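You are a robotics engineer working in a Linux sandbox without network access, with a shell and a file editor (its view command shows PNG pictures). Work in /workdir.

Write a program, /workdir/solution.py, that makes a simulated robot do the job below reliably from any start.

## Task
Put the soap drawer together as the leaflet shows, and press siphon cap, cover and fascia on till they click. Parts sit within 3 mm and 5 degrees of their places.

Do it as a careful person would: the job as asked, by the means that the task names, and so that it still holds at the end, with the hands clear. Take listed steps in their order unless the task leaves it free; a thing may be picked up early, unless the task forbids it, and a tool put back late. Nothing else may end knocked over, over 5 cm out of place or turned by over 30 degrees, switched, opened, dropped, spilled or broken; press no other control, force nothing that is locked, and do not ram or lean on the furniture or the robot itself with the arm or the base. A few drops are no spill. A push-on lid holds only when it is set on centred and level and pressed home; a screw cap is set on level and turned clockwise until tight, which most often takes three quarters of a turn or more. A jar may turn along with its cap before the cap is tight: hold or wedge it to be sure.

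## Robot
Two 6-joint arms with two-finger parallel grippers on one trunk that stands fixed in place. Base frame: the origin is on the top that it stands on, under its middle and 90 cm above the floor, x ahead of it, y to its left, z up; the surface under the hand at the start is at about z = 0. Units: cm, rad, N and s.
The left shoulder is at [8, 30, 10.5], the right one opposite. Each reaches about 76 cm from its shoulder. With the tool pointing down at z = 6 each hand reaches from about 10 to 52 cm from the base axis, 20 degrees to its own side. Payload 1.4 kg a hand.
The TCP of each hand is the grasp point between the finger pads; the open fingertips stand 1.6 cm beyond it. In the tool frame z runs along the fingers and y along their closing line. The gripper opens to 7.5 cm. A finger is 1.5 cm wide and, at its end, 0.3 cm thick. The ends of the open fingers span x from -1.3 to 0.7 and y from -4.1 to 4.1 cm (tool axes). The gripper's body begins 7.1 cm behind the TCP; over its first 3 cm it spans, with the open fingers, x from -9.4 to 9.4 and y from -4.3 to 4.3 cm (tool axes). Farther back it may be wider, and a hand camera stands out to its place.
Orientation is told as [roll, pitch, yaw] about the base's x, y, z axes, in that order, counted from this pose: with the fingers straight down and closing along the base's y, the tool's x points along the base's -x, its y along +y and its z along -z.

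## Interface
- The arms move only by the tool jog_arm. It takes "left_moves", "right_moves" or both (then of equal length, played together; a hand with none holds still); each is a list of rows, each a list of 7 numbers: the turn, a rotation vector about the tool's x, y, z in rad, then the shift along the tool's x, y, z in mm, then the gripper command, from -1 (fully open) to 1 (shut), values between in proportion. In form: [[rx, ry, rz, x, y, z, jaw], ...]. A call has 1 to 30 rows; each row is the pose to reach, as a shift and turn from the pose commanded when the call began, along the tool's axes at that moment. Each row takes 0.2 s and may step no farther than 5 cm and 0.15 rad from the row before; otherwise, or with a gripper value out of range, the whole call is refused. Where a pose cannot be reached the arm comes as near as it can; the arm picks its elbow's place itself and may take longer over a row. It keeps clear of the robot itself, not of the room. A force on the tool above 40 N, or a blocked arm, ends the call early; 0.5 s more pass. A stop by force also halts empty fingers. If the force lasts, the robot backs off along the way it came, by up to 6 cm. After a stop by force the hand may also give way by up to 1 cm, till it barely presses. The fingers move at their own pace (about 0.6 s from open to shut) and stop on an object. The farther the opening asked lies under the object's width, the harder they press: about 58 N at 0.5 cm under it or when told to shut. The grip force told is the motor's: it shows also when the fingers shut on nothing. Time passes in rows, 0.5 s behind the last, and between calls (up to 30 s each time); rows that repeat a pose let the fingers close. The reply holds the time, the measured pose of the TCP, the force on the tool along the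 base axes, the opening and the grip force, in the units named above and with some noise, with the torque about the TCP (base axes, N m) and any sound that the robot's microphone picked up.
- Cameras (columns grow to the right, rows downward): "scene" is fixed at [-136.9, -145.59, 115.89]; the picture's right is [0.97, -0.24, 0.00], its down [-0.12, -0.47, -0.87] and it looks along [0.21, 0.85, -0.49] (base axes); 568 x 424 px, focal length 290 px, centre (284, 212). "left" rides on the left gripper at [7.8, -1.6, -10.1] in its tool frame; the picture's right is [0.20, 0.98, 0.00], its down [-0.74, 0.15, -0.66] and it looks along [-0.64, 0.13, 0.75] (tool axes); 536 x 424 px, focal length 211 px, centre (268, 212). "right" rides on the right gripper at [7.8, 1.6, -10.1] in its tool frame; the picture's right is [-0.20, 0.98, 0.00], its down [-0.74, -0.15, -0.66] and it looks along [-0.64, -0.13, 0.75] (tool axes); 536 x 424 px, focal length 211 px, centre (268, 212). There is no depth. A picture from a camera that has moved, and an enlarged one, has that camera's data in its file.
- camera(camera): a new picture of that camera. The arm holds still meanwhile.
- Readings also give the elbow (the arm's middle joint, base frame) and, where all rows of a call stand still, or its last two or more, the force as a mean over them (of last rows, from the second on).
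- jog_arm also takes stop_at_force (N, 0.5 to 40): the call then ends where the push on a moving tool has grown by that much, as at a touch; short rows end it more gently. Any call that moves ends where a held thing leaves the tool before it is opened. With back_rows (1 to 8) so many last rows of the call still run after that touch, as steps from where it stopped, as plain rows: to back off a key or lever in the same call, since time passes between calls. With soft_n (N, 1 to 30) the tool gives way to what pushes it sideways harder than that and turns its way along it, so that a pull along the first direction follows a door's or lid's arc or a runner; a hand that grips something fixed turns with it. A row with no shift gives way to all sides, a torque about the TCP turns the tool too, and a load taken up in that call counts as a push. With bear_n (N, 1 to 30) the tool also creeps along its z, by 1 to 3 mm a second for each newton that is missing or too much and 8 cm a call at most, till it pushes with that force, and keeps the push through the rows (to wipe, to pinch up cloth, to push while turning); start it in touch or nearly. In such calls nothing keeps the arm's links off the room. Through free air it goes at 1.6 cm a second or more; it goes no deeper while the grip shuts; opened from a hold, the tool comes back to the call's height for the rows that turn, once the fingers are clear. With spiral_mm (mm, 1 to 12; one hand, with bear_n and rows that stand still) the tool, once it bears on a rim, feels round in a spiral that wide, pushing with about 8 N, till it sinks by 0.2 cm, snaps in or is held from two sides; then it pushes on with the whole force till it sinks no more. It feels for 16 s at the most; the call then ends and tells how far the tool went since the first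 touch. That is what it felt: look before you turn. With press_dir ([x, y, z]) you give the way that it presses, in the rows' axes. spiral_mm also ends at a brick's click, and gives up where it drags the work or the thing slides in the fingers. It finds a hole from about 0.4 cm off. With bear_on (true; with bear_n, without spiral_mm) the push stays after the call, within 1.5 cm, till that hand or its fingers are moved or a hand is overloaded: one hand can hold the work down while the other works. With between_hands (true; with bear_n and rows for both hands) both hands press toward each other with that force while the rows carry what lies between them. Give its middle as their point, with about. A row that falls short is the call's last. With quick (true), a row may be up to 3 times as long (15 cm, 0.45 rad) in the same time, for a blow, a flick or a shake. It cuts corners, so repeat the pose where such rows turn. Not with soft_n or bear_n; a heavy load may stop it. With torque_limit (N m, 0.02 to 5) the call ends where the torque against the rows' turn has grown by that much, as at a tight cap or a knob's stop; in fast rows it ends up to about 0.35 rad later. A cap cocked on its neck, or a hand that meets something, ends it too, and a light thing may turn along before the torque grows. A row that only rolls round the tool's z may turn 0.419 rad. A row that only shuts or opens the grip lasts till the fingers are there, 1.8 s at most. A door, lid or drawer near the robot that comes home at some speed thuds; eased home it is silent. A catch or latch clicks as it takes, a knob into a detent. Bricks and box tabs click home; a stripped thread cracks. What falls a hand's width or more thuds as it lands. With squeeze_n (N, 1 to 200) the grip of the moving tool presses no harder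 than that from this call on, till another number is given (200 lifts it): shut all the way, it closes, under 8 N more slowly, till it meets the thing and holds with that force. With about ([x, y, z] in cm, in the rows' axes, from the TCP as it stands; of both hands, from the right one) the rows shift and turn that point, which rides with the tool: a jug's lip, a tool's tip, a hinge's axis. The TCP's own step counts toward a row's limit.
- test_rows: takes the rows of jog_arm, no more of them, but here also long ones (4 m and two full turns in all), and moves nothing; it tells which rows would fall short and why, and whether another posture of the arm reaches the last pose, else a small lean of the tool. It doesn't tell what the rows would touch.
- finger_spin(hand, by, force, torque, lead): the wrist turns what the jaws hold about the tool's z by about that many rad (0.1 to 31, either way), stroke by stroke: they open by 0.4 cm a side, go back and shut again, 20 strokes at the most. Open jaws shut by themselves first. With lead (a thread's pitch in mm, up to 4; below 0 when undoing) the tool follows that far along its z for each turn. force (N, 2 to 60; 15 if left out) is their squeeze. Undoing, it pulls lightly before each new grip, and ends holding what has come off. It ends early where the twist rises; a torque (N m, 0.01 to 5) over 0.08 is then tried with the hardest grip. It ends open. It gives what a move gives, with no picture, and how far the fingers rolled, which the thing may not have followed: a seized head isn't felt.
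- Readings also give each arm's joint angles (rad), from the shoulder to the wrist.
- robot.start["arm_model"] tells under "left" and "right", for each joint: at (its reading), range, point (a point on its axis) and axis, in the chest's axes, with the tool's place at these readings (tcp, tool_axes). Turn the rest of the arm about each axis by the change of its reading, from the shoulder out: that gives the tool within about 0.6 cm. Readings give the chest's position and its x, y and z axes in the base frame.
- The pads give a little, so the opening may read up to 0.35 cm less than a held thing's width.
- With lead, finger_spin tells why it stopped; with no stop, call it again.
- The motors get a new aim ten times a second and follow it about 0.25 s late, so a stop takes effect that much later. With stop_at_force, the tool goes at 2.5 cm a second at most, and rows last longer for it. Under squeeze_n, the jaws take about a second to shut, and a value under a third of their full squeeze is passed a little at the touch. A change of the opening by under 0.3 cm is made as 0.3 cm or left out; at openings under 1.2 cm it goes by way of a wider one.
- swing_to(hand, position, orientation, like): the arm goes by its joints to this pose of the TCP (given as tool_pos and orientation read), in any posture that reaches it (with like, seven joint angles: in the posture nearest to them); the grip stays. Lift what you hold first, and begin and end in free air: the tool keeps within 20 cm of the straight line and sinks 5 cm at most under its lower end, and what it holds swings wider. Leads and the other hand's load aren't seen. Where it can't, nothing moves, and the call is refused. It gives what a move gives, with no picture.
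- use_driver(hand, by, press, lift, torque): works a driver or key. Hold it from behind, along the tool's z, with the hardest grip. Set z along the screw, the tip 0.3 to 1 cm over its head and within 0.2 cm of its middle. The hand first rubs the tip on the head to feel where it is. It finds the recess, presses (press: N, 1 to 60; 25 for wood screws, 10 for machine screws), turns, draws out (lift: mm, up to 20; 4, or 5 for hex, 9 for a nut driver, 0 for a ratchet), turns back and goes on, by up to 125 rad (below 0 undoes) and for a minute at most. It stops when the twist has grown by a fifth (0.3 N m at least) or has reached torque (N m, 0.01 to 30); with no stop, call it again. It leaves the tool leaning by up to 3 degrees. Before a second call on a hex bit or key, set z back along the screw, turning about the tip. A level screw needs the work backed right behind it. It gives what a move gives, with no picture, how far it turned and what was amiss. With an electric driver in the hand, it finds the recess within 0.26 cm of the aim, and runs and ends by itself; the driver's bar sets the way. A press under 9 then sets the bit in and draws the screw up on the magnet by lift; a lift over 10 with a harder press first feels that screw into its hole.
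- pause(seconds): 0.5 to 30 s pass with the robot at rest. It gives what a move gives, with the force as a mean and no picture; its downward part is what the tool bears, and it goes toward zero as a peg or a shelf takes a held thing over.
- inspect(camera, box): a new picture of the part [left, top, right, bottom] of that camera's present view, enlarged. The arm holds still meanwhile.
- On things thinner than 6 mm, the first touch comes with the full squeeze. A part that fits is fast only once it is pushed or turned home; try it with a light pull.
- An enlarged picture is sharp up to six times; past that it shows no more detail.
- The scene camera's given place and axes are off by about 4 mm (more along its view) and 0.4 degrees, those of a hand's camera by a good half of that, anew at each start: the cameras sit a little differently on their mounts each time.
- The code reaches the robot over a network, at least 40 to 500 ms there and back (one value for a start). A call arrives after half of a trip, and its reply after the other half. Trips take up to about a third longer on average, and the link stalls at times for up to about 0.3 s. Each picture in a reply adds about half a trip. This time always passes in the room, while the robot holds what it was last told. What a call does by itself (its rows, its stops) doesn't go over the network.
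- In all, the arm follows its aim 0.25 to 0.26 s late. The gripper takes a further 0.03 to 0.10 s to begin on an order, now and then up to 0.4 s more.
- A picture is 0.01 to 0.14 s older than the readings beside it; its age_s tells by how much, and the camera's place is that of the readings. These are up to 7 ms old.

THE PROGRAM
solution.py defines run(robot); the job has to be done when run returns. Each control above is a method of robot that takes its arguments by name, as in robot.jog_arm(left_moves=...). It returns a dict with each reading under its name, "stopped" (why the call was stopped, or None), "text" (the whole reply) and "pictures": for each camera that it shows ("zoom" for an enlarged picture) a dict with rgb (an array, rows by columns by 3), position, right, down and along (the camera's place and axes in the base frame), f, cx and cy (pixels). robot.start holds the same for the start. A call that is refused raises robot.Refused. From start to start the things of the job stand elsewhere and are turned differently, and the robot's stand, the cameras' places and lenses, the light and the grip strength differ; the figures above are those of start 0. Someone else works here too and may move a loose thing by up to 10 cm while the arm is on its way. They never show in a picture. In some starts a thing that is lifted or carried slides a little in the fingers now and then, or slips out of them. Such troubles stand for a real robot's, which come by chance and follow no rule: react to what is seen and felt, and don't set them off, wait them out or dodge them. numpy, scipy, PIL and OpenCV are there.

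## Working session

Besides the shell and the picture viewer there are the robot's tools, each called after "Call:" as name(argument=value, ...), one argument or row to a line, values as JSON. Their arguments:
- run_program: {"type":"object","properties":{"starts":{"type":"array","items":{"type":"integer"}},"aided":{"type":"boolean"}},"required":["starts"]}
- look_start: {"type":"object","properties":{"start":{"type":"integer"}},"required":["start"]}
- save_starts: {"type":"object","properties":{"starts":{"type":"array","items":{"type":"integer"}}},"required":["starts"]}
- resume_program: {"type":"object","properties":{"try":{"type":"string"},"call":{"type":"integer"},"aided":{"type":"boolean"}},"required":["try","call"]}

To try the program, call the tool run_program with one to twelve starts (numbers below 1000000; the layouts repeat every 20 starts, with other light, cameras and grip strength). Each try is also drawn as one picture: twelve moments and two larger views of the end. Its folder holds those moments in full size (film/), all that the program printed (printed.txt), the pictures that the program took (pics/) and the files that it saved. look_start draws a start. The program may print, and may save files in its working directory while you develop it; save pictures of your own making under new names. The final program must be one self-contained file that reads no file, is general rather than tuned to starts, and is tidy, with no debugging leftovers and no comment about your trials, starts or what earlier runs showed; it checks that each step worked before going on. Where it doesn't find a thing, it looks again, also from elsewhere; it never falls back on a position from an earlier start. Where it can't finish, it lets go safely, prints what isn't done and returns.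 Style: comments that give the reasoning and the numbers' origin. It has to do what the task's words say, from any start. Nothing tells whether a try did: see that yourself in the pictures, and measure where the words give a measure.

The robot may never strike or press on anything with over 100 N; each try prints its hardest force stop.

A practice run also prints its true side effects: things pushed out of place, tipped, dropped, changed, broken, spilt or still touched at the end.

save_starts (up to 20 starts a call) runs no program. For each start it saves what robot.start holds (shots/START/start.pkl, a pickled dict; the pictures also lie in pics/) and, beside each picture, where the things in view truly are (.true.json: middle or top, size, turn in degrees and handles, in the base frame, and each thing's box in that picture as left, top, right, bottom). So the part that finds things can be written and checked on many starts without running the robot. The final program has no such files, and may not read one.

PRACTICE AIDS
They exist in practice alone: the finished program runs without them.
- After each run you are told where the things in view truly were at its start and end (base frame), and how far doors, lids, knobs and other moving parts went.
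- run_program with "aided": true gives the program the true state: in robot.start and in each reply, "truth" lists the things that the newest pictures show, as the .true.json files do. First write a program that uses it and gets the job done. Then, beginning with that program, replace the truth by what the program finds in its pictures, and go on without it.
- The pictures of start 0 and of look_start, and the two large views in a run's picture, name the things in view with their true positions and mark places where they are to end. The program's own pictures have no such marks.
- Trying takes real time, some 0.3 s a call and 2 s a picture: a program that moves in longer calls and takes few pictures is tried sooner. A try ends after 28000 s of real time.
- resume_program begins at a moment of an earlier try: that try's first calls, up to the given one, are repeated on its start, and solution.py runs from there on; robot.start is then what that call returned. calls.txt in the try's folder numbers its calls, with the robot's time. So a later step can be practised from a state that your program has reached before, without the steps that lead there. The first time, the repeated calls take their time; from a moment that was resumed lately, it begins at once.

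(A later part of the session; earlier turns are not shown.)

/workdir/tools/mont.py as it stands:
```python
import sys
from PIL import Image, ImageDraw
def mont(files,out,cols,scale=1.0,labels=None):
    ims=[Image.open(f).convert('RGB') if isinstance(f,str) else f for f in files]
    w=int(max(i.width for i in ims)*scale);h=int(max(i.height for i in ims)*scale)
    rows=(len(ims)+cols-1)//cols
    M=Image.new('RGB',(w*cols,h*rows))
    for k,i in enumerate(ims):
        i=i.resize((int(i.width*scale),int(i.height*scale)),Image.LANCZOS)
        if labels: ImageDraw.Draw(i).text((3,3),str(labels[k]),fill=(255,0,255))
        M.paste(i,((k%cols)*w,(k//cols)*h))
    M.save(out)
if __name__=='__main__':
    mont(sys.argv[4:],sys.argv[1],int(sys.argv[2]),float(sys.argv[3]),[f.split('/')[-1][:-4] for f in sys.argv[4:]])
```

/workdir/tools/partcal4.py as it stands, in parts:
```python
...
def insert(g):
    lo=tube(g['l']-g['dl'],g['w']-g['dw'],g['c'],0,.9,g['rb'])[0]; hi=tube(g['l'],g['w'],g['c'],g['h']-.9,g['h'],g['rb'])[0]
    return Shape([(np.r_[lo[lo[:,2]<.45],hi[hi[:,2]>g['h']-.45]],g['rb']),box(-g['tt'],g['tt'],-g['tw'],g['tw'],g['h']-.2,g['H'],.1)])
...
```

Call:
run_program(
  starts=[91,92,93,94,95,96,97,98,99,100],
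)

```text
start 91: the program ran to its end; ended at 443 s after 343 calls; force stops 0; side effects: none; picture: runs/038_start91/film.png
truly, at the start (base frame, cm): soap drawer tub middle [34.3, 16.0, 4.1], turned -90.0 degrees; liquid gate middle [30.5, 36.0, 4.3], turned -90.0 degrees; bleach insert middle [36.5, -15.0, 4.2], turned -90.0 degrees; siphon cap middle [40.5, 33.0, 2.9], turned -90.0 degrees; softener cover middle [34.5, -22.5, 2.2], turned -90.0 degrees; drawer fascia middle [36.5, 47.5, 4.6], turned -90.0 degrees; green project board middle [34.5, 16.0, 1.1], turned -90.0 degrees; steamer switch middle [55.0, -30.7, 5.6], turned to -0.0 degrees (shut 0.0, open 50.0); garment steamer middle [52.2, -40.4, 11.8], turned -90.0 degrees; steamer lid middle [55.0, -36.7, 15.5], turned to -0.0 degrees (shut 0.0, open 95.0); iron heat dial middle [62.5, 33.5, 7.9], turned to 0.0 degrees (shut 0.0, open 270.0); leaflet middle [59.0, -7.8, 13.7], turned -90.0 degrees; iron middle [62.5, 35.0, 7.6], turned -90.0 degrees; lint roller middle [27.0, -40.0, 2.6], turned -85.0 degrees; steam button middle [55.0, -45.2, 15.2], slid to -0.0 (shut 0.0, open 0.3); garment steamer cord middle [68.1, -43.5, 3.8]
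truly, at the end (base frame, cm): soap drawer tub middle [34.4, 16.0, 4.1], turned -90.0 degrees; liquid gate middle [39.5, 20.3, 5.6], turned -90.0 degrees; bleach insert middle [29.5, 10.9, 5.5], turned -90.0 degrees; softener cover middle [31.6, 15.3, 8.0], turned -90.0 degrees; drawer fascia middle [24.3, 16.0, 5.9], turned -90.0 degrees; lint roller middle [27.0, -40.0, 2.6], turned -85.0 degrees; garment steamer middle [52.2, -40.4, 11.8], turned -90.0 degrees; clothes brush middle [31.0, 66.0, 1.8], turned -176.0 degrees; steamer lid middle [55.0, -36.7, 15.5], turned to -0.0 degrees (shut 0.0, open 95.0); steamer switch middle [55.0, -30.7, 5.6], turned to -0.0 degrees (shut 0.0, open 50.0); green project board middle [34.5, 16.0, 1.1], turned -90.0 degrees; starch spray bottle middle [48.9, 66.0, 11.6], turned -170.0 degrees; iron middle [62.5, 35.0, 7.6], turned -90.0 degrees; leaflet middle [59.0, -7.8, 13.7], turned -90.0 degrees; kitchen scale middle [33.0, -66.0, 0.9], turned -90.0 degrees
truly, parts that move: steamer switch turns from 0 (shut) to 50 (open) degrees: -0 at the start, -0 to -0 on the way, -0 at the end; steamer lid turns from 0 (shut) to 95 (open) degrees: -0 at the start, -0 to -0 on the way, -0 at the end; iron heat dial turns from 0 (shut) to 270 (open) degrees: 0 at the start, 0 to 0 on the way, 0 at the end; steam button slides from 0 (shut) to 3 (open) mm: -0 at the start, -0 to -0 on the way, -0 at the end; stain remover trigger turns from 0 (shut) to 20 (open) degrees: -0 at the start, -0 to -0 on the way, -0 at the end; starch trigger turns from 0 (shut) to 20 (open) degrees: -0 at the start, -0 to -0 on the way, -0 at the end
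The drawer is together; cap, cover and fascia have clicked.

start 92: the program ran to its end; ended at 413 s after 366 calls; force stops 0; side effects: none; picture: runs/038_start92/film.png
truly, at the start (base frame, cm): soap drawer tub middle [34.3, 16.0, 4.1], turned -90.0 degrees; liquid gate middle [30.5, 36.0, 4.3], turned -90.0 degrees; bleach insert middle [36.5, -15.0, 4.2], turned -90.0 degrees; siphon cap middle [40.5, 33.0, 2.9], turned -90.0 degrees; softener cover middle [34.5, -22.5, 2.2], turned -90.0 degrees; drawer fascia middle [36.5, 47.5, 4.6], turned -90.0 degrees; green project board middle [34.5, 16.0, 1.1], turned -90.0 degrees; steamer switch middle [55.0, -30.7, 5.6], turned to -0.0 degrees (shut 0.0, open 50.0); garment steamer middle [52.2, -40.4, 11.8], turned -90.0 degrees; steamer lid middle [55.0, -36.7, 15.5], turned to -0.0 degrees (shut 0.0, open 95.0); iron heat dial middle [62.5, 33.5, 7.9], turned to 0.0 degrees (shut 0.0, open 270.0); leaflet middle [59.0, -7.8, 13.7], turned -90.0 degrees; iron middle [62.5, 35.0, 7.6], turned -90.0 degrees; lint roller middle [27.0, -40.0, 2.6], turned -85.0 degrees; steam button middle [55.0, -45.2, 15.2], slid to -0.0 (shut 0.0, open 0.3); garment steamer cord middle [68.1, -43.5, 3.8]
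truly, at the end (base frame, cm): soap drawer tub middle [34.3, 16.0, 4.1], turned -90.0 degrees; liquid gate middle [39.5, 20.5, 5.6], turned -90.0 degrees; bleach insert middle [29.4, 10.9, 5.5], turned -91.0 degrees; softener cover middle [31.5, 15.3, 8.0], turned -90.0 degrees; drawer fascia middle [24.3, 16.0, 5.9], turned -91.0 degrees; lint roller middle [27.0, -40.0, 2.6], turned -85.0 degrees; clothes brush middle [31.0, 66.0, 1.8], turned -176.0 degrees; garment steamer middle [52.2, -40.4, 11.8], turned -90.0 degrees; steamer lid middle [55.0, -36.7, 15.5], turned to -0.0 degrees (shut 0.0, open 95.0); steamer switch middle [55.0, -30.7, 5.6], turned to -0.0 degrees (shut 0.0, open 50.0); green project board middle [34.5, 16.0, 1.1], turned -90.0 degrees; starch spray bottle middle [48.9, 66.0, 11.6], turned -170.0 degrees; iron middle [62.5, 35.0, 7.6], turned -90.0 degrees; leaflet middle [59.0, -7.8, 13.7], turned -90.0 degrees; kitchen scale middle [33.0, -66.0, 0.9], turned -90.0 degrees
truly, parts that move: steamer switch turns from 0 (shut) to 50 (open) degrees: -0 at the start, -0 to -0 on the way, -0 at the end; steamer lid turns from 0 (shut) to 95 (open) degrees: -0 at the start, -0 to -0 on the way, -0 at the end; iron heat dial turns from 0 (shut) to 270 (open) degrees: 0 at the start, 0 to 0 on the way, 0 at the end; steam button slides from 0 (shut) to 3 (open) mm: -0 at the start, -0 to -0 on the way, -0 at the end; stain remover trigger turns from 0 (shut) to 20 (open) degrees: -0 at the start, -0 to -0 on the way, -0 at the end; starch trigger turns from 0 (shut) to 20 (open) degrees: -0 at the start, -0 to -0 on the way, -0 at the end
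The drawer is together; cap, cover and fascia have clicked.

start 93: the program ran to its end; ended at 406 s after 359 calls; force stops 0; side effects: none; picture: runs/038_start93/film.png
truly, at the start (base frame, cm): soap drawer tub middle [28.6, 12.1, 4.1], turned -91.0 degrees; liquid gate middle [25.1, 32.1, 4.3], turned -91.0 degrees; bleach insert middle [30.3, -19.0, 4.2], turned -91.0 degrees; siphon cap middle [35.0, 29.0, 2.9], turned -91.0 degrees; softener cover middle [28.2, -26.4, 2.2], turned -91.0 degrees; drawer fascia middle [31.2, 43.5, 4.6], turned -91.0 degrees; steamer switch middle [50.0, -35.7, 5.6], turned to -0.0 degrees (shut 0.0, open 50.0); steamer lid middle [50.0, -41.7, 15.5], turned to -0.0 degrees (shut 0.0, open 95.0); garment steamer middle [47.2, -45.4, 11.8], turned -90.0 degrees; iron heat dial middle [57.5, 28.5, 7.9], turned to 0.0 degrees (shut 0.0, open 270.0); iron middle [57.5, 30.0, 7.6], turned -90.0 degrees; leaflet middle [54.0, -12.8, 13.7], turned -90.0 degrees; green project board middle [28.8, 12.0, 1.1], turned -91.0 degrees; lint roller middle [22.0, -45.0, 2.6], turned -85.0 degrees; starch spray bottle middle [43.9, 61.0, 11.6], turned -170.0 degrees; garment steamer plug middle [67.8, -50.0, 17.2], turned -90.0 degrees
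truly, at the end (base frame, cm): soap drawer tub middle [28.6, 12.1, 4.1], turned -91.0 degrees; liquid gate middle [33.9, 16.4, 5.6], turned -90.0 degrees; bleach insert middle [23.7, 7.0, 5.5], turned -91.0 degrees; softener cover middle [25.8, 11.4, 8.0], turned -91.0 degrees; drawer fascia middle [18.6, 12.2, 5.9], turned -90.0 degrees; lint roller middle [22.0, -45.0, 2.6], turned -85.0 degrees; garment steamer middle [47.2, -45.4, 11.8], turned -90.0 degrees; steamer switch middle [50.0, -35.7, 5.6], turned to -0.0 degrees (shut 0.0, open 50.0); clothes brush middle [26.0, 61.0, 1.8], turned -176.0 degrees; green project board middle [28.8, 12.0, 1.1], turned -91.0 degrees; starch spray bottle middle [43.9, 61.0, 11.6], turned -170.0 degrees; leaflet middle [54.0, -12.8, 13.7], turned -90.0 degrees; iron middle [57.5, 30.0, 7.6], turned -90.0 degrees; kitchen scale middle [28.0, -71.0, 0.9], turned -90.0 degrees
truly, parts that move: steamer switch turns from 0 (shut) to 50 (open) degrees: -0 at the start, -0 to -0 on the way, -0 at the end; steamer lid turns from 0 (shut) to 95 (open) degrees: -0 at the start, -0 to -0 on the way, -0 at the end; iron heat dial turns from 0 (shut) to 270 (open) degrees: 0 at the start, 0 to 0 on the way, 0 at the end; stain remover trigger turns from 0 (shut) to 20 (open) degrees: -0 at the start, -0 to -0 on the way, -0 at the end; steam button slides from 0 (shut) to 3 (open) mm: -0 at the start, -0 to -0 on the way, -0 at the end; starch trigger turns from 0 (shut) to 20 (open) degrees: -0 at the start, -0 to -0 on the way, -0 at the end
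The drawer is together; cap, cover and fascia have clicked.

start 94: the program ran to its end; ended at 553 s after 364 calls; force stops 0; side effects: none; picture: runs/038_start94/film.png
truly, at the start (base frame, cm): soap drawer tub middle [30.9, 16.3, 4.1], turned -90.0 degrees; bleach insert middle [32.9, -14.7, 4.2], turned -90.0 degrees; siphon cap middle [37.2, 33.2, 2.9], turned -90.0 degrees; softener cover middle [30.9, -22.2, 2.2], turned -90.0 degrees; drawer fascia middle [33.3, 47.8, 4.6], turned -90.0 degrees; green project board middle [31.1, 16.3, 1.1], turned -90.0 degrees; steamer switch middle [55.0, -30.7, 5.6], turned to -0.0 degrees (shut 0.0, open 50.0); garment steamer middle [52.2, -40.4, 11.8], turned -90.0 degrees; steamer lid middle [55.0, -36.7, 15.5], turned to -0.0 degrees (shut 0.0, open 95.0); iron heat dial middle [62.5, 33.5, 7.9], turned to 0.0 degrees (shut 0.0, open 270.0); leaflet middle [58.6, -8.3, 13.7], turned -91.0 degrees; iron middle [62.5, 35.0, 7.6], turned -90.0 degrees; lint roller middle [27.0, -40.0, 2.6], turned -85.0 degrees; steam button middle [55.0, -45.2, 15.2], slid to -0.0 (shut 0.0, open 0.3); starch spray bottle middle [48.9, 66.0, 11.6], turned -170.0 degrees; clothes brush middle [31.0, 66.0, 1.8], turned -176.0 degrees
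truly, at the end (base frame, cm): soap drawer tub middle [31.0, 16.3, 4.1], turned -90.0 degrees; liquid gate middle [36.2, 20.7, 5.6], turned -90.0 degrees; bleach insert middle [26.0, 11.3, 5.5], turned -90.0 degrees; softener cover middle [28.2, 15.6, 8.0], turned -91.0 degrees; drawer fascia middle [20.9, 16.4, 5.9], turned -90.0 degrees; lint roller middle [27.0, -40.0, 2.6], turned -85.0 degrees; clothes brush middle [31.0, 66.0, 1.8], turned -176.0 degrees; garment steamer middle [52.2, -40.4, 11.8], turned -90.0 degrees; steamer lid middle [55.0, -36.7, 15.5], turned to -0.0 degrees (shut 0.0, open 95.0); green project board middle [31.1, 16.3, 1.1], turned -90.0 degrees; steamer switch middle [55.0, -30.7, 5.6], turned to -0.0 degrees (shut 0.0, open 50.0); starch spray bottle middle [48.9, 66.0, 11.6], turned -170.0 degrees; leaflet middle [58.6, -8.3, 13.7], turned -91.0 degrees; iron middle [62.5, 35.0, 7.6], turned -90.0 degrees; kitchen scale middle [33.0, -66.0, 0.9], turned -90.0 degrees
truly, parts that move: steamer switch turns from 0 (shut) to 50 (open) degrees: -0 at the start, -0 to -0 on the way, -0 at the end; steamer lid turns from 0 (shut) to 95 (open) degrees: -0 at the start, -0 to -0 on the way, -0 at the end; iron heat dial turns from 0 (shut) to 270 (open) degrees: 0 at the start, 0 to 0 on the way, 0 at the end; steam button slides from 0 (shut) to 3 (open) mm: -0 at the start, -0 to -0 on the way, -0 at the end; stain remover trigger turns from 0 (shut) to 20 (open) degrees: -0 at the start, -0 to -0 on the way, -0 at the end
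Mishap: the bleach insert is not where it was.
The drawer is together; cap, cover and fascia have clicked.

start 95: the program ran to its end; ended at 513 s after 344 calls; force stops 0; side effects: none; picture: runs/038_start95/film.png
truly, at the start (base frame, cm): soap drawer tub middle [34.3, 16.0, 4.1], turned -90.0 degrees; liquid gate middle [30.5, 36.0, 4.3], turned -90.0 degrees; bleach insert middle [36.5, -15.0, 4.2], turned -90.0 degrees; siphon cap middle [40.5, 33.0, 2.9], turned -90.0 degrees; softener cover middle [34.5, -22.5, 2.2], turned -90.0 degrees; drawer fascia middle [36.5, 47.5, 4.6], turned -90.0 degrees; green project board middle [34.5, 16.0, 1.1], turned -90.0 degrees; steamer switch middle [55.0, -30.7, 5.6], turned to -0.0 degrees (shut 0.0, open 50.0); garment steamer middle [52.2, -40.4, 11.8], turned -90.0 degrees; steamer lid middle [55.0, -36.7, 15.5], turned to -0.0 degrees (shut 0.0, open 95.0); iron heat dial middle [62.5, 33.5, 7.9], turned to 0.0 degrees (shut 0.0, open 270.0); leaflet middle [59.0, -7.8, 13.7], turned -90.0 degrees; iron middle [62.5, 35.0, 7.6], turned -90.0 degrees; lint roller middle [27.0, -40.0, 2.6], turned -85.0 degrees; steam button middle [55.0, -45.2, 15.2], slid to -0.0 (shut 0.0, open 0.3); garment steamer cord middle [68.1, -43.5, 3.8]
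truly, at the end (base frame, cm): soap drawer tub middle [34.4, 16.0, 4.1], turned -90.0 degrees; liquid gate middle [39.5, 20.5, 5.6], turned -90.0 degrees; bleach insert middle [29.4, 11.0, 5.5], turned -90.0 degrees; softener cover middle [31.6, 15.3, 8.0], turned -91.0 degrees; drawer fascia middle [24.3, 16.0, 5.9], turned -90.0 degrees; lint roller middle [27.0, -40.0, 2.6], turned -85.0 degrees; clothes brush middle [31.0, 66.0, 1.8], turned -176.0 degrees; garment steamer middle [52.2, -40.4, 11.8], turned -90.0 degrees; steamer lid middle [55.0, -36.7, 15.5], turned to -0.0 degrees (shut 0.0, open 95.0); steamer switch middle [55.0, -30.7, 5.6], turned to -0.0 degrees (shut 0.0, open 50.0); green project board middle [34.5, 16.0, 1.1], turned -90.0 degrees; leaflet middle [59.0, -7.8, 13.7], turned -90.0 degrees; iron middle [62.5, 35.0, 7.6], turned -90.0 degrees; kitchen scale middle [33.0, -66.0, 0.9], turned -90.0 degrees
truly, parts that move: steamer switch turns from 0 (shut) to 50 (open) degrees: -0 at the start, -0 to -0 on the way, -0 at the end; steamer lid turns from 0 (shut) to 95 (open) degrees: -0 at the start, -0 to -0 on the way, -0 at the end; iron heat dial turns from 0 (shut) to 270 (open) degrees: 0 at the start, 0 to 0 on the way, 0 at the end; steam button slides from 0 (shut) to 3 (open) mm: -0 at the start, -0 to -0 on the way, -0 at the end; stain remover trigger turns from 0 (shut) to 20 (open) degrees: -0 at the start, -0 to -0 on the way, -0 at the end; starch trigger turns from 0 (shut) to 20 (open) degrees: -0 at the start, -0 to -0 on the way, -0 at the end
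The drawer is together; cap, cover and fascia have clicked.

start 96: the program ran to its end; ended at 451 s after 338 calls; force stops 0; side effects: none; picture: runs/038_start96/film.png
truly, at the start (base frame, cm): soap drawer tub middle [33.0, 11.8, 4.1], turned -91.0 degrees; liquid gate middle [29.7, 31.9, 4.3], turned -91.0 degrees; bleach insert middle [34.4, -19.3, 4.2], turned -91.0 degrees; siphon cap middle [39.6, 28.6, 2.9], turned -91.0 degrees; softener cover middle [32.2, -26.7, 2.2], turned -91.0 degrees; drawer fascia middle [35.9, 43.2, 4.6], turned -91.0 degrees; steamer switch middle [55.0, -35.7, 5.6], turned to -0.0 degrees (shut 0.0, open 50.0); garment steamer middle [52.2, -45.4, 11.8], turned -90.0 degrees; steamer lid middle [55.0, -41.7, 15.5], turned to -0.0 degrees (shut 0.0, open 95.0); green project board middle [33.2, 11.8, 1.1], turned -91.0 degrees; iron heat dial middle [62.5, 28.5, 7.9], turned to 0.0 degrees (shut 0.0, open 270.0); iron middle [62.5, 30.0, 7.6], turned -90.0 degrees; lint roller middle [27.0, -45.0, 2.6], turned -85.0 degrees; leaflet middle [59.0, -12.8, 13.7], turned -90.0 degrees; steam button middle [55.0, -50.2, 15.2], slid to -0.0 (shut 0.0, open 0.3); starch spray bottle middle [48.9, 61.0, 11.6], turned -170.0 degrees
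truly, at the end (base frame, cm): soap drawer tub middle [33.0, 11.9, 4.1], turned -92.0 degrees; liquid gate middle [38.3, 16.1, 5.6], turned -92.0 degrees; bleach insert middle [27.9, 7.0, 5.5], turned -92.0 degrees; softener cover middle [30.2, 11.3, 8.0], turned -92.0 degrees; drawer fascia middle [22.9, 12.2, 5.9], turned -92.0 degrees; lint roller middle [27.0, -45.0, 2.6], turned -85.0 degrees; clothes brush middle [31.0, 61.0, 1.8], turned -176.0 degrees; garment steamer middle [52.2, -45.4, 11.8], turned -90.0 degrees; steamer switch middle [55.0, -35.7, 5.6], turned to -0.0 degrees (shut 0.0, open 50.0); steamer lid middle [55.0, -41.7, 15.5], turned to -0.0 degrees (shut 0.0, open 95.0); green project board middle [33.2, 11.8, 1.1], turned -91.0 degrees; starch spray bottle middle [48.9, 61.0, 11.6], turned -170.0 degrees; leaflet middle [59.0, -12.8, 13.7], turned -90.0 degrees; iron heat dial middle [62.5, 28.5, 7.9], turned to 0.0 degrees (shut 0.0, open 270.0); iron middle [62.5, 30.0, 7.6], turned -90.0 degrees; kitchen scale middle [33.0, -71.0, 0.9], turned -90.0 degrees
truly, parts that move: steamer switch turns from 0 (shut) to 50 (open) degrees: -0 at the start, -0 to -0 on the way, -0 at the end; steamer lid turns from 0 (shut) to 95 (open) degrees: -0 at the start, -0 to -0 on the way, -0 at the end; iron heat dial turns from 0 (shut) to 270 (open) degrees: 0 at the start, 0 to 0 on the way, 0 at the end; steam button slides from 0 (shut) to 3 (open) mm: -0 at the start, -0 to -0 on the way, -0 at the end; stain remover trigger turns from 0 (shut) to 20 (open) degrees: -0 at the start, -0 to -0 on the way, -0 at the end; starch trigger turns from 0 (shut) to 20 (open) degrees: -0 at the start, -0 to -0 on the way, -0 at the end
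The drawer is together; cap, cover and fascia have clicked.

start 97: the program ran to its end; ended at 471 s after 365 calls; force stops 0; side effects: none; picture: runs/038_start97/film.png
truly, at the start (base frame, cm): soap drawer tub middle [32.0, 16.2, 4.1], turned -90.0 degrees; liquid gate middle [28.3, 36.2, 4.3], turned -90.0 degrees; bleach insert middle [34.1, -14.8, 4.2], turned -90.0 degrees; siphon cap middle [38.3, 33.2, 2.9], turned -90.0 degrees; softener cover middle [32.0, -22.3, 2.2], turned -90.0 degrees; drawer fascia middle [34.4, 47.7, 4.6], turned -90.0 degrees; green project board middle [32.2, 16.2, 1.1], turned -90.0 degrees; steamer switch middle [55.0, -30.7, 5.6], turned to -0.0 degrees (shut 0.0, open 50.0); garment steamer middle [52.2, -40.4, 11.8], turned -90.0 degrees; steamer lid middle [55.0, -36.7, 15.5], turned to -0.0 degrees (shut 0.0, open 95.0); iron heat dial middle [62.5, 33.5, 7.9], turned to 0.0 degrees (shut 0.0, open 270.0); leaflet middle [59.0, -7.8, 13.7], turned -90.0 degrees; iron middle [62.5, 35.0, 7.6], turned -90.0 degrees; lint roller middle [27.0, -40.0, 2.6], turned -85.0 degrees; steam button middle [55.0, -45.2, 15.2], slid to -0.0 (shut 0.0, open 0.3); garment steamer cord middle [68.1, -43.5, 3.8]
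truly, at the end (base frame, cm): soap drawer tub middle [32.1, 16.2, 4.1], turned -90.0 degrees; liquid gate middle [37.2, 20.6, 5.6], turned -90.0 degrees; bleach insert middle [27.2, 11.2, 5.5], turned -90.0 degrees; softener cover middle [29.3, 15.6, 8.0], turned -90.0 degrees; drawer fascia middle [22.0, 16.3, 5.9], turned -90.0 degrees; lint roller middle [27.0, -40.0, 2.6], turned -85.0 degrees; clothes brush middle [31.0, 66.0, 1.8], turned -176.0 degrees; garment steamer middle [52.2, -40.4, 11.8], turned -90.0 degrees; steamer lid middle [55.0, -36.7, 15.5], turned to -0.0 degrees (shut 0.0, open 95.0); steamer switch middle [55.0, -30.7, 5.6], turned to -0.0 degrees (shut 0.0, open 50.0); green project board middle [32.2, 16.2, 1.1], turned -90.0 degrees; leaflet middle [59.0, -7.8, 13.7], turned -90.0 degrees; kitchen scale middle [33.0, -66.0, 0.9], turned -90.0 degrees; iron middle [62.5, 35.0, 7.6], turned -90.0 degrees; garment steamer cord middle [68.1, -43.5, 3.8]
truly, parts that move: steamer switch turns from 0 (shut) to 50 (open) degrees: -0 at the start, -0 to -0 on the way, -0 at the end; steamer lid turns from 0 (shut) to 95 (open) degrees: -0 at the start, -0 to -0 on the way, -0 at the end; iron heat dial turns from 0 (shut) to 270 (open) degrees: 0 at the start, 0 to 0 on the way, 0 at the end; steam button slides from 0 (shut) to 3 (open) mm: -0 at the start, -0 to -0 on the way, -0 at the end; stain remover trigger turns from 0 (shut) to 20 (open) degrees: -0 at the start, -0 to -0 on the way, -0 at the end
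The drawer is together; cap, cover and fascia have clicked.

start 98: the program ran to its end; ended at 433 s after 354 calls; force stops 0; side effects: none; picture: runs/038_start98/film.png
truly, at the start (base frame, cm): soap drawer tub middle [34.3, 16.0, 4.1], turned -90.0 degrees; liquid gate middle [30.5, 36.0, 4.3], turned -90.0 degrees; bleach insert middle [36.5, -15.0, 4.2], turned -90.0 degrees; siphon cap middle [40.5, 33.0, 2.9], turned -90.0 degrees; softener cover middle [34.5, -22.5, 2.2], turned -90.0 degrees; drawer fascia middle [36.5, 47.5, 4.6], turned -90.0 degrees; green project board middle [34.5, 16.0, 1.1], turned -90.0 degrees; steamer switch middle [55.0, -30.7, 5.6], turned to -0.0 degrees (shut 0.0, open 50.0); garment steamer middle [52.2, -40.4, 11.8], turned -90.0 degrees; steamer lid middle [55.0, -36.7, 15.5], turned to -0.0 degrees (shut 0.0, open 95.0); iron heat dial middle [62.5, 33.5, 7.9], turned to 0.0 degrees (shut 0.0, open 270.0); leaflet middle [59.0, -7.8, 13.7], turned -90.0 degrees; iron middle [62.5, 35.0, 7.6], turned -90.0 degrees; lint roller middle [27.0, -40.0, 2.6], turned -85.0 degrees; steam button middle [55.0, -45.2, 15.2], slid to -0.0 (shut 0.0, open 0.3); garment steamer cord middle [68.1, -43.5, 3.8]
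truly, at the end (base frame, cm): soap drawer tub middle [34.4, 16.0, 4.1], turned -90.0 degrees; liquid gate middle [39.6, 20.4, 5.6], turned -90.0 degrees; bleach insert middle [29.5, 11.0, 5.5], turned -90.0 degrees; softener cover middle [31.6, 15.3, 8.0], turned -90.0 degrees; drawer fascia middle [24.3, 16.0, 5.9], turned -90.0 degrees; lint roller middle [27.0, -40.0, 2.6], turned -85.0 degrees; clothes brush middle [31.0, 66.0, 1.8], turned -176.0 degrees; garment steamer middle [52.2, -40.4, 11.8], turned -90.0 degrees; steamer lid middle [55.0, -36.7, 15.5], turned to -0.0 degrees (shut 0.0, open 95.0); steamer switch middle [55.0, -30.7, 5.6], turned to -0.0 degrees (shut 0.0, open 50.0); green project board middle [34.5, 16.0, 1.1], turned -90.0 degrees; starch spray bottle middle [48.9, 66.0, 11.6], turned -170.0 degrees; leaflet middle [59.0, -7.8, 13.7], turned -90.0 degrees; kitchen scale middle [33.0, -66.0, 0.9], turned -90.0 degrees; iron middle [62.5, 35.0, 7.6], turned -90.0 degrees
truly, parts that move: steamer switch turns from 0 (shut) to 50 (open) degrees: -0 at the start, -0 to -0 on the way, -0 at the end; steamer lid turns from 0 (shut) to 95 (open) degrees: -0 at the start, -0 to -0 on the way, -0 at the end; iron heat dial turns from 0 (shut) to 270 (open) degrees: 0 at the start, 0 to 0 on the way, 0 at the end; steam button slides from 0 (shut) to 3 (open) mm: -0 at the start, -0 to -0 on the way, -0 at the end; stain remover trigger turns from 0 (shut) to 20 (open) degrees: -0 at the start, -0 to -0 on the way, -0 at the end; starch trigger turns from 0 (shut) to 20 (open) degrees: -0 at the start, -0 to -0 on the way, -0 at the end
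The drawer is together; cap, cover and fascia have clicked.

start 99: the program ran to its end; ended at 389 s after 342 calls; force stops 0; side effects: none; picture: runs/038_start99/film.png
truly, at the start (base frame, cm): soap drawer tub middle [33.1, 16.8, 4.1], turned -90.0 degrees; liquid gate middle [29.5, 36.9, 4.3], turned -90.0 degrees; bleach insert middle [35.1, -14.2, 4.2], turned -90.0 degrees; siphon cap middle [39.4, 33.8, 2.9], turned -90.0 degrees; softener cover middle [33.0, -21.7, 2.2], turned -90.0 degrees; drawer fascia middle [35.5, 48.3, 4.6], turned -90.0 degrees; green project board middle [33.3, 16.8, 1.1], turned -90.0 degrees; steamer switch middle [55.0, -30.7, 5.6], turned to -0.0 degrees (shut 0.0, open 50.0); garment steamer middle [52.2, -40.4, 11.8], turned -90.0 degrees; steamer lid middle [55.0, -36.7, 15.5], turned to -0.0 degrees (shut 0.0, open 95.0); iron heat dial middle [62.5, 33.5, 7.9], turned to 0.0 degrees (shut 0.0, open 270.0); leaflet middle [59.0, -7.8, 13.7], turned -90.0 degrees; iron middle [62.5, 35.0, 7.6], turned -90.0 degrees; lint roller middle [27.0, -40.0, 2.6], turned -85.0 degrees; steam button middle [55.0, -45.2, 15.2], slid to -0.0 (shut 0.0, open 0.3); starch spray bottle middle [48.9, 66.0, 11.6], turned -170.0 degrees
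truly, at the end (base frame, cm): soap drawer tub middle [33.1, 16.9, 4.1], turned -90.0 degrees; liquid gate middle [38.3, 21.2, 5.6], turned -90.0 degrees; bleach insert middle [28.2, 11.8, 5.5], turned -91.0 degrees; softener cover middle [30.3, 16.2, 8.0], turned -90.0 degrees; drawer fascia middle [23.1, 17.0, 5.9], turned -91.0 degrees; lint roller middle [27.0, -40.0, 2.6], turned -85.0 degrees; clothes brush middle [31.0, 66.0, 1.8], turned -176.0 degrees; garment steamer middle [52.2, -40.4, 11.8], turned -90.0 degrees; steamer lid middle [55.0, -36.7, 15.5], turned to -0.0 degrees (shut 0.0, open 95.0); steamer switch middle [55.0, -30.7, 5.6], turned to -0.0 degrees (shut 0.0, open 50.0); green project board middle [33.3, 16.8, 1.1], turned -90.0 degrees; starch spray bottle middle [48.9, 66.0, 11.6], turned -170.0 degrees; iron middle [62.5, 35.0, 7.6], turned -90.0 degrees; kitchen scale middle [33.0, -66.0, 0.9], turned -90.0 degrees; leaflet middle [59.0, -7.8, 13.7], turned -90.0 degrees
truly, parts that move: steamer switch turns from 0 (shut) to 50 (open) degrees: -0 at the start, -0 to -0 on the way, -0 at the end; steamer lid turns from 0 (shut) to 95 (open) degrees: -0 at the start, -0 to -0 on the way, -0 at the end; iron heat dial turns from 0 (shut) to 270 (open) degrees: 0 at the start, 0 to 0 on the way, 0 at the end; steam button slides from 0 (shut) to 3 (open) mm: -0 at the start, -0 to -0 on the way, -0 at the end; starch trigger turns from 0 (shut) to 20 (open) degrees: -0 at the start, -0 to -0 on the way, -0 at the end; stain remover trigger turns from 0 (shut) to 20 (open) degrees: -0 at the start, -0 to -0 on the way, -0 at the end
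The drawer is together; cap, cover and fascia have clicked.

start 100: the program ran to its end; ended at 441 s after 377 calls; force stops 0; side effects: none; picture: runs/038_start100/film.png
truly, at the start (base frame, cm): soap drawer tub middle [34.3, 11.0, 4.1], turned -90.0 degrees; liquid gate middle [30.5, 31.0, 4.3], turned -90.0 degrees; bleach insert middle [36.5, -20.0, 4.2], turned -90.0 degrees; siphon cap middle [40.5, 28.0, 2.9], turned -90.0 degrees; softener cover middle [34.5, -27.5, 2.2], turned -90.0 degrees; drawer fascia middle [36.5, 42.5, 4.6], turned -90.0 degrees; steamer switch middle [55.0, -35.7, 5.6], turned to -0.0 degrees (shut 0.0, open 50.0); garment steamer middle [52.2, -45.4, 11.8], turned -90.0 degrees; steamer lid middle [55.0, -41.7, 15.5], turned to -0.0 degrees (shut 0.0, open 95.0); green project board middle [34.5, 11.0, 1.1], turned -90.0 degrees; iron heat dial middle [62.5, 28.5, 7.9], turned to 0.0 degrees (shut 0.0, open 270.0); iron middle [62.5, 30.0, 7.6], turned -90.0 degrees; lint roller middle [27.0, -45.0, 2.6], turned -85.0 degrees; leaflet middle [59.0, -12.8, 13.7], turned -90.0 degrees; steam button middle [55.0, -50.2, 15.2], slid to -0.0 (shut 0.0, open 0.3); starch spray bottle middle [48.9, 61.0, 11.6], turned -170.0 degrees
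truly, at the end (base frame, cm): soap drawer tub middle [34.3, 11.0, 4.1], turned -90.0 degrees; liquid gate middle [39.5, 15.3, 5.6], turned -90.0 degrees; bleach insert middle [29.4, 5.9, 5.5], turned -90.0 degrees; softener cover middle [31.5, 10.3, 8.0], turned -90.0 degrees; drawer fascia middle [24.3, 11.0, 5.9], turned -90.0 degrees; lint roller middle [27.0, -45.0, 2.6], turned -85.0 degrees; clothes brush middle [31.0, 61.0, 1.8], turned -176.0 degrees; garment steamer middle [52.2, -45.4, 11.8], turned -90.0 degrees; steamer switch middle [55.0, -35.7, 5.6], turned to -0.0 degrees (shut 0.0, open 50.0); steamer lid middle [55.0, -41.7, 15.5], turned to -0.0 degrees (shut 0.0, open 95.0); green project board middle [34.5, 11.0, 1.1], turned -90.0 degrees; starch spray bottle middle [48.9, 61.0, 11.6], turned -170.0 degrees; leaflet middle [59.0, -12.8, 13.7], turned -90.0 degrees; iron heat dial middle [62.5, 28.5, 7.9], turned to 0.0 degrees (shut 0.0, open 270.0); iron middle [62.5, 30.0, 7.6], turned -90.0 degrees; kitchen scale middle [33.0, -71.0, 0.9], turned -90.0 degrees
truly, parts that move: steamer switch turns from 0 (shut) to 50 (open) degrees: -0 at the start, -0 to -0 on the way, -0 at the end; steamer lid turns from 0 (shut) to 95 (open) degrees: -0 at the start, -0 to -0 on the way, -0 at the end; iron heat dial turns from 0 (shut) to 270 (open) degrees: 0 at the start, 0 to 0 on the way, 0 at the end; steam button slides from 0 (shut) to 3 (open) mm: -0 at the start, -0 to -0 on the way, -0 at the end; stain remover trigger turns from 0 (shut) to 20 (open) degrees: -0 at the start, -0 to -0 on the way, -0 at the end; starch trigger turns from 0 (shut) to 20 (open) degrees: -0 at the start, -0 to -0 on the way, -0 at the end
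The drawer is together; cap, cover and fascia have clicked.
```

```bash
cd /workdir && ls runs/038_start94 && head -c 1500 runs/038_start94/calls.txt && echo && for s in 91 92 93 94 95 96 97 98 99 100; do echo -n "$s: "; grep -ci "click\|snap" runs/038_start$s/calls.txt | tr '\n' ' '; grep -ci "thud\|slid\|slip\|left the" runs/038_start$s/calls.txt | tr '\n' ' '; ls runs/038_start$s/pics/*.png | wc -l; done; cat tools/audit.py | head -60
```

```text
calls.txt
film
film.png
pics
printed.txt
solution.py
1 2.5 s jog_arm
2 5.0 s jog_arm
3 5.3 s inspect
4 7.8 s jog_arm
5 10.9 s jog_arm
6 11.3 s camera
7 14.2 s inspect
8 16.5 s jog_arm
9 16.9 s inspect
10 21.4 s jog_arm
11 21.8 s inspect
12 23.7 s jog_arm
13 24.1 s inspect
14 26.5 s jog_arm
15 26.9 s inspect
16 27.5 s inspect
17 31.2 s jog_arm
18 34.9 s jog_arm
19 35.4 s camera
20 38.4 s inspect
21 39.9 s jog_arm
22 40.3 s inspect
23 42.7 s jog_arm
24 43.0 s inspect
25 46.4 s jog_arm
26 46.7 s inspect
27 48.9 s jog_arm
28 49.4 s inspect
29 52.9 s jog_arm
30 57.6 s jog_arm
31 57.9 s camera
32 58.5 s inspect
33 59.3 s inspect
34 60.0 s inspect
35 60.6 s inspect
36 65.6 s jog_arm
37 68.7 s jog_arm
38 69.0 s camera
39 69.9 s inspect
40 71.7 s jog_arm
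41 74.8 s jog_arm
42 77.5 s jog_arm
43 77.8 s inspect
44 79.9 s jog_arm
45 80.3 s inspect
46 82.1 s jog_arm
47 82.5 s inspect
48 84.0 s jog_arm
49 84.4 s inspect
50 86.3 s jog_arm
51 88.2 s jog_arm
52 88.5 s inspect
53 94.7 s jog_arm
54 95.1 s inspect
55 95.7 s camera
56 99.3 s jog_arm
57 99.7 s inspect
58 100.2 s camera
59 102.0 s jog_arm
60 102.4 s inspect
61 103.0 s camera
62 104.8 s jog_arm
63 105.2 s inspect
64 105.8 s camera
65 107.3 s jog_arm
66 108.9 s jog_arm
67 110.6 s jog_arm
68 111.2 s inspect
69 111.7 s camera
70 114.5 s jog_arm
71 114.9 s inspect
72 115.4 s camera
73 118.1 s jog_arm
74 118.5 s inspect
75 119.1 s camera
76 121.1 s jog_arm
77 121.5 s inspect
78 122.1 s camera
79 123.8 s jog_arm
80 125.1 s jog_arm
81 127.2 s jog_arm
82 127.5 s camera
83 128.1 s inspect
84 129
91: 0 0 167
92: 0 0 183
93: 0 0 185
94: 0 0 173
95: 0 0 169
96: 0 0 168
97: 0 0 174
98: 0 0 174
99: 0 0 170
100: 0 0 187
import sys,os; sys.path.insert(0,'/workdir/tools')
from v import *
for run in sorted(r for r in os.listdir('/workdir/runs') if r.startswith(sys.argv[1])):
    start,L,pics=load(run); last=None; jumps=[]; cap=None; F=0; snaps=0
    for e in L:
        if e[0]=='call':
            F=max(F,*[np.linalg.norm(e[4][s+'_contact_force']) for s in('left','right')]); snaps+='snap' in str(e[4].get('heard'))
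    for i,d in pics.items():
        t=truth(pics,i,'tub'); c=truth(pics,i,'siphon')
        if t:
            if last is not None and np.linalg.norm(np.subtract(t[0],last[0]))>0.5:
                r=d['read']; jumps.append((i,np.subtract(t[0],last[0]).round(1)[:2].tolist(),'hands z',r['left_tool_pos'][2],r['right_tool_pos'][2]))
            last=t
            if c: cap=(np.subtract(c[0],t[0])[:2].round(1).tolist(),c[0][2],c[2])
    print(run,'cap',cap,'snaps',snaps,'Fmax',round(F),'tub jumps',jumps)
```

View /workdir/runs/038_start94/film.png

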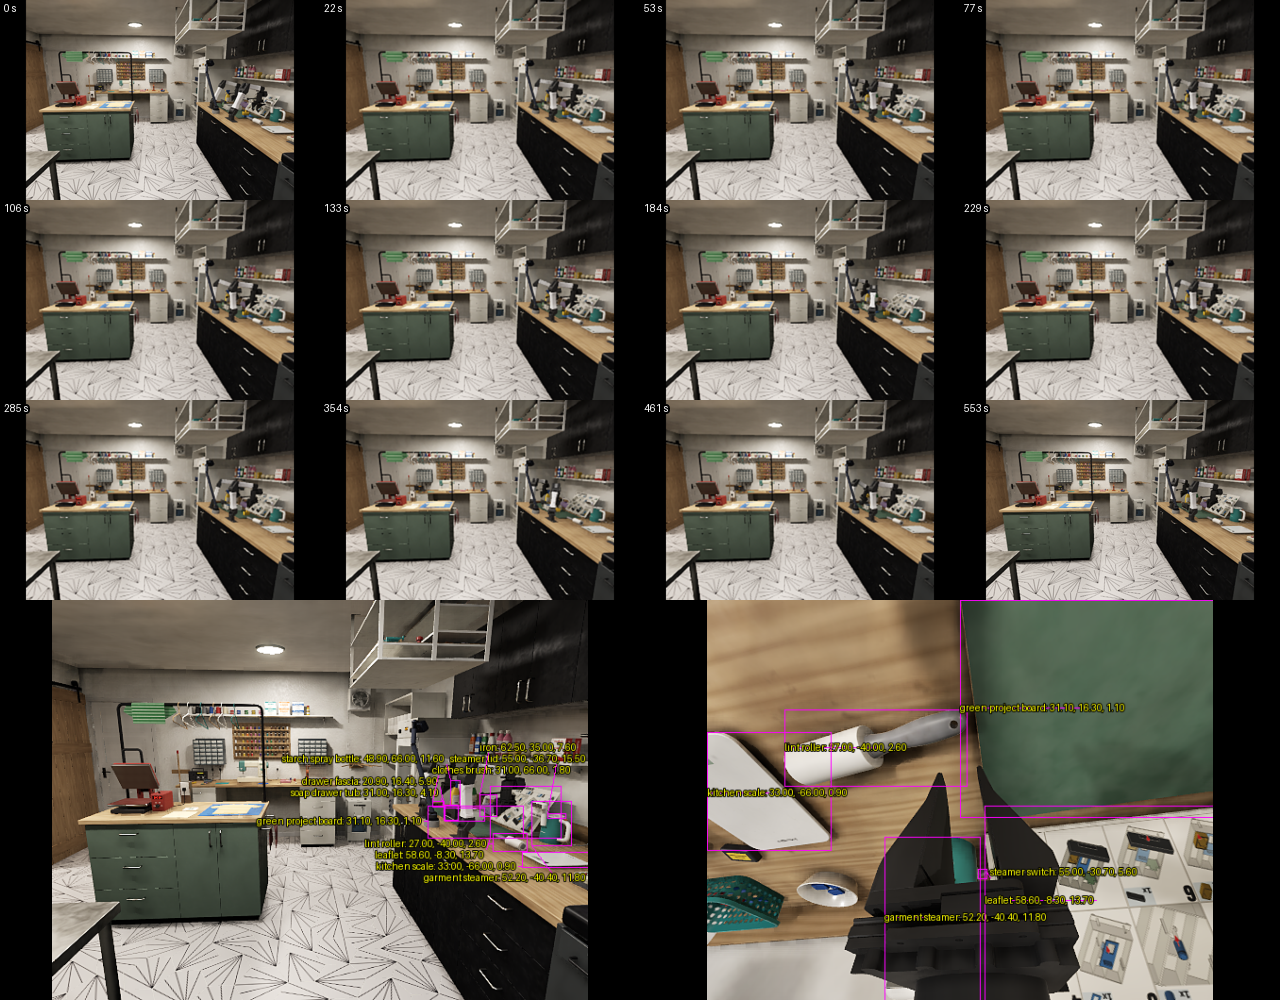

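```bash
cd /workdir && cat tools/full.py; ls runs/038_start94/pics | grep png | tail -12; ls runs/038_start94/film; ls runs/038_start94/pics | grep png | sed -n 1,70p | tr '\n' ' '
```

```text
"""full.py RUN cols scale lo hi [kind]: montage of a run's own pictures (turned upright)"""
import sys,glob; sys.path.insert(0,'/workdir/tools')
from mont import mont
from PIL import Image
run,cols,sc,lo,hi=sys.argv[1],int(sys.argv[2]),float(sys.argv[3]),int(sys.argv[4]),int(sys.argv[5])
kinds=sys.argv[6:] or ['left','right']
fs=[f for f in sorted(glob.glob(f'/workdir/runs/{run}/pics/*.png')) if lo<=int(f.split('/')[-1][:3])<=hi and f[:-4].split('_')[-1] in kinds]
mont([Image.open(f).convert('RGB').rotate(180) for f in fs],'/workdir/view/a.png',cols,sc,[f.split('/')[-1][:-4] for f in fs]); print(len(fs))
383_zoom.png
384_left.png
386_zoom.png
387_left.png
390_zoom.png
391_left.png
393_zoom.png
394_left.png
398_zoom.png
399_zoom.png
402_zoom.png
404_zoom.png
00_0s.png
01_22s.png
02_53s.png
03_77s.png
04_106s.png
05_133s.png
06_184s.png
07_229s.png
08_285s.png
09_354s.png
10_461s.png
11_553s.png
000_left.png 000_right.png 000_scene.png 004_zoom.png 008_left.png 009_zoom.png 012_zoom.png 014_zoom.png 017_zoom.png 019_zoom.png 021_zoom.png 025_right.png 026_zoom.png 028_zoom.png 031_zoom.png 034_zoom.png 036_zoom.png 040_left.png 042_zoom.png 043_zoom.png 044_zoom.png 045_zoom.png 049_right.png 050_zoom.png 056_zoom.png 058_zoom.png 060_zoom.png 063_zoom.png 066_zoom.png 069_zoom.png 070_left.png 072_zoom.png 073_left.png 076_zoom.png 077_left.png 079_zoom.png 080_left.png 085_zoom.png 086_left.png 089_zoom.png 090_left.png 093_zoom.png 094_left.png 096_zoom.png 097_left.png 102_left.png 103_zoom.png 106_left.png 109_left.png 119_zoom.png 121_zoom.png 123_zoom.png 125_zoom.png 129_zoom.png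 133_zoom.png 144_zoom.png 146_zoom.png 148_zoom.png 151_zoom.png 154_zoom.png 156_zoom.png 157_left.png 160_zoom.png 161_left.png 163_zoom.png 164_left.png 166_zoom.png 167_left.png 169_zoom.png 170_left.png 
```

```bash
cd /workdir && cat > /tmp/ends.py <<'E'
import sys,glob; sys.path.insert(0,'/workdir/tools')
from mont import mont
from PIL import Image
b=sys.argv[1]; ims=[];names=[]
for run in sorted(glob.glob(f'/workdir/runs/{b}_*'),key=lambda r:int(r.split('start')[-1])):
    fs=sorted(glob.glob(run+'/pics/*_zoom.png'))
    f=fs[-1]; im=Image.open(f).convert('RGB').rotate(180); im=im.resize((536,int(536*im.height/im.width))).crop((0,0,536,424))
    ims.append(im); names.append(run.split('_')[-1]+' '+f.split('/')[-1][:3])
mont(ims,'/workdir/view/a.png',4,0.7,names)
E
python3 /tmp/ends.py 038; cp view/a.png view/ends.png; python3 tools/full.py 038_start94 5 0.55 0 290 left right; cp view/a.png view/s94.png
```

```text
34
```

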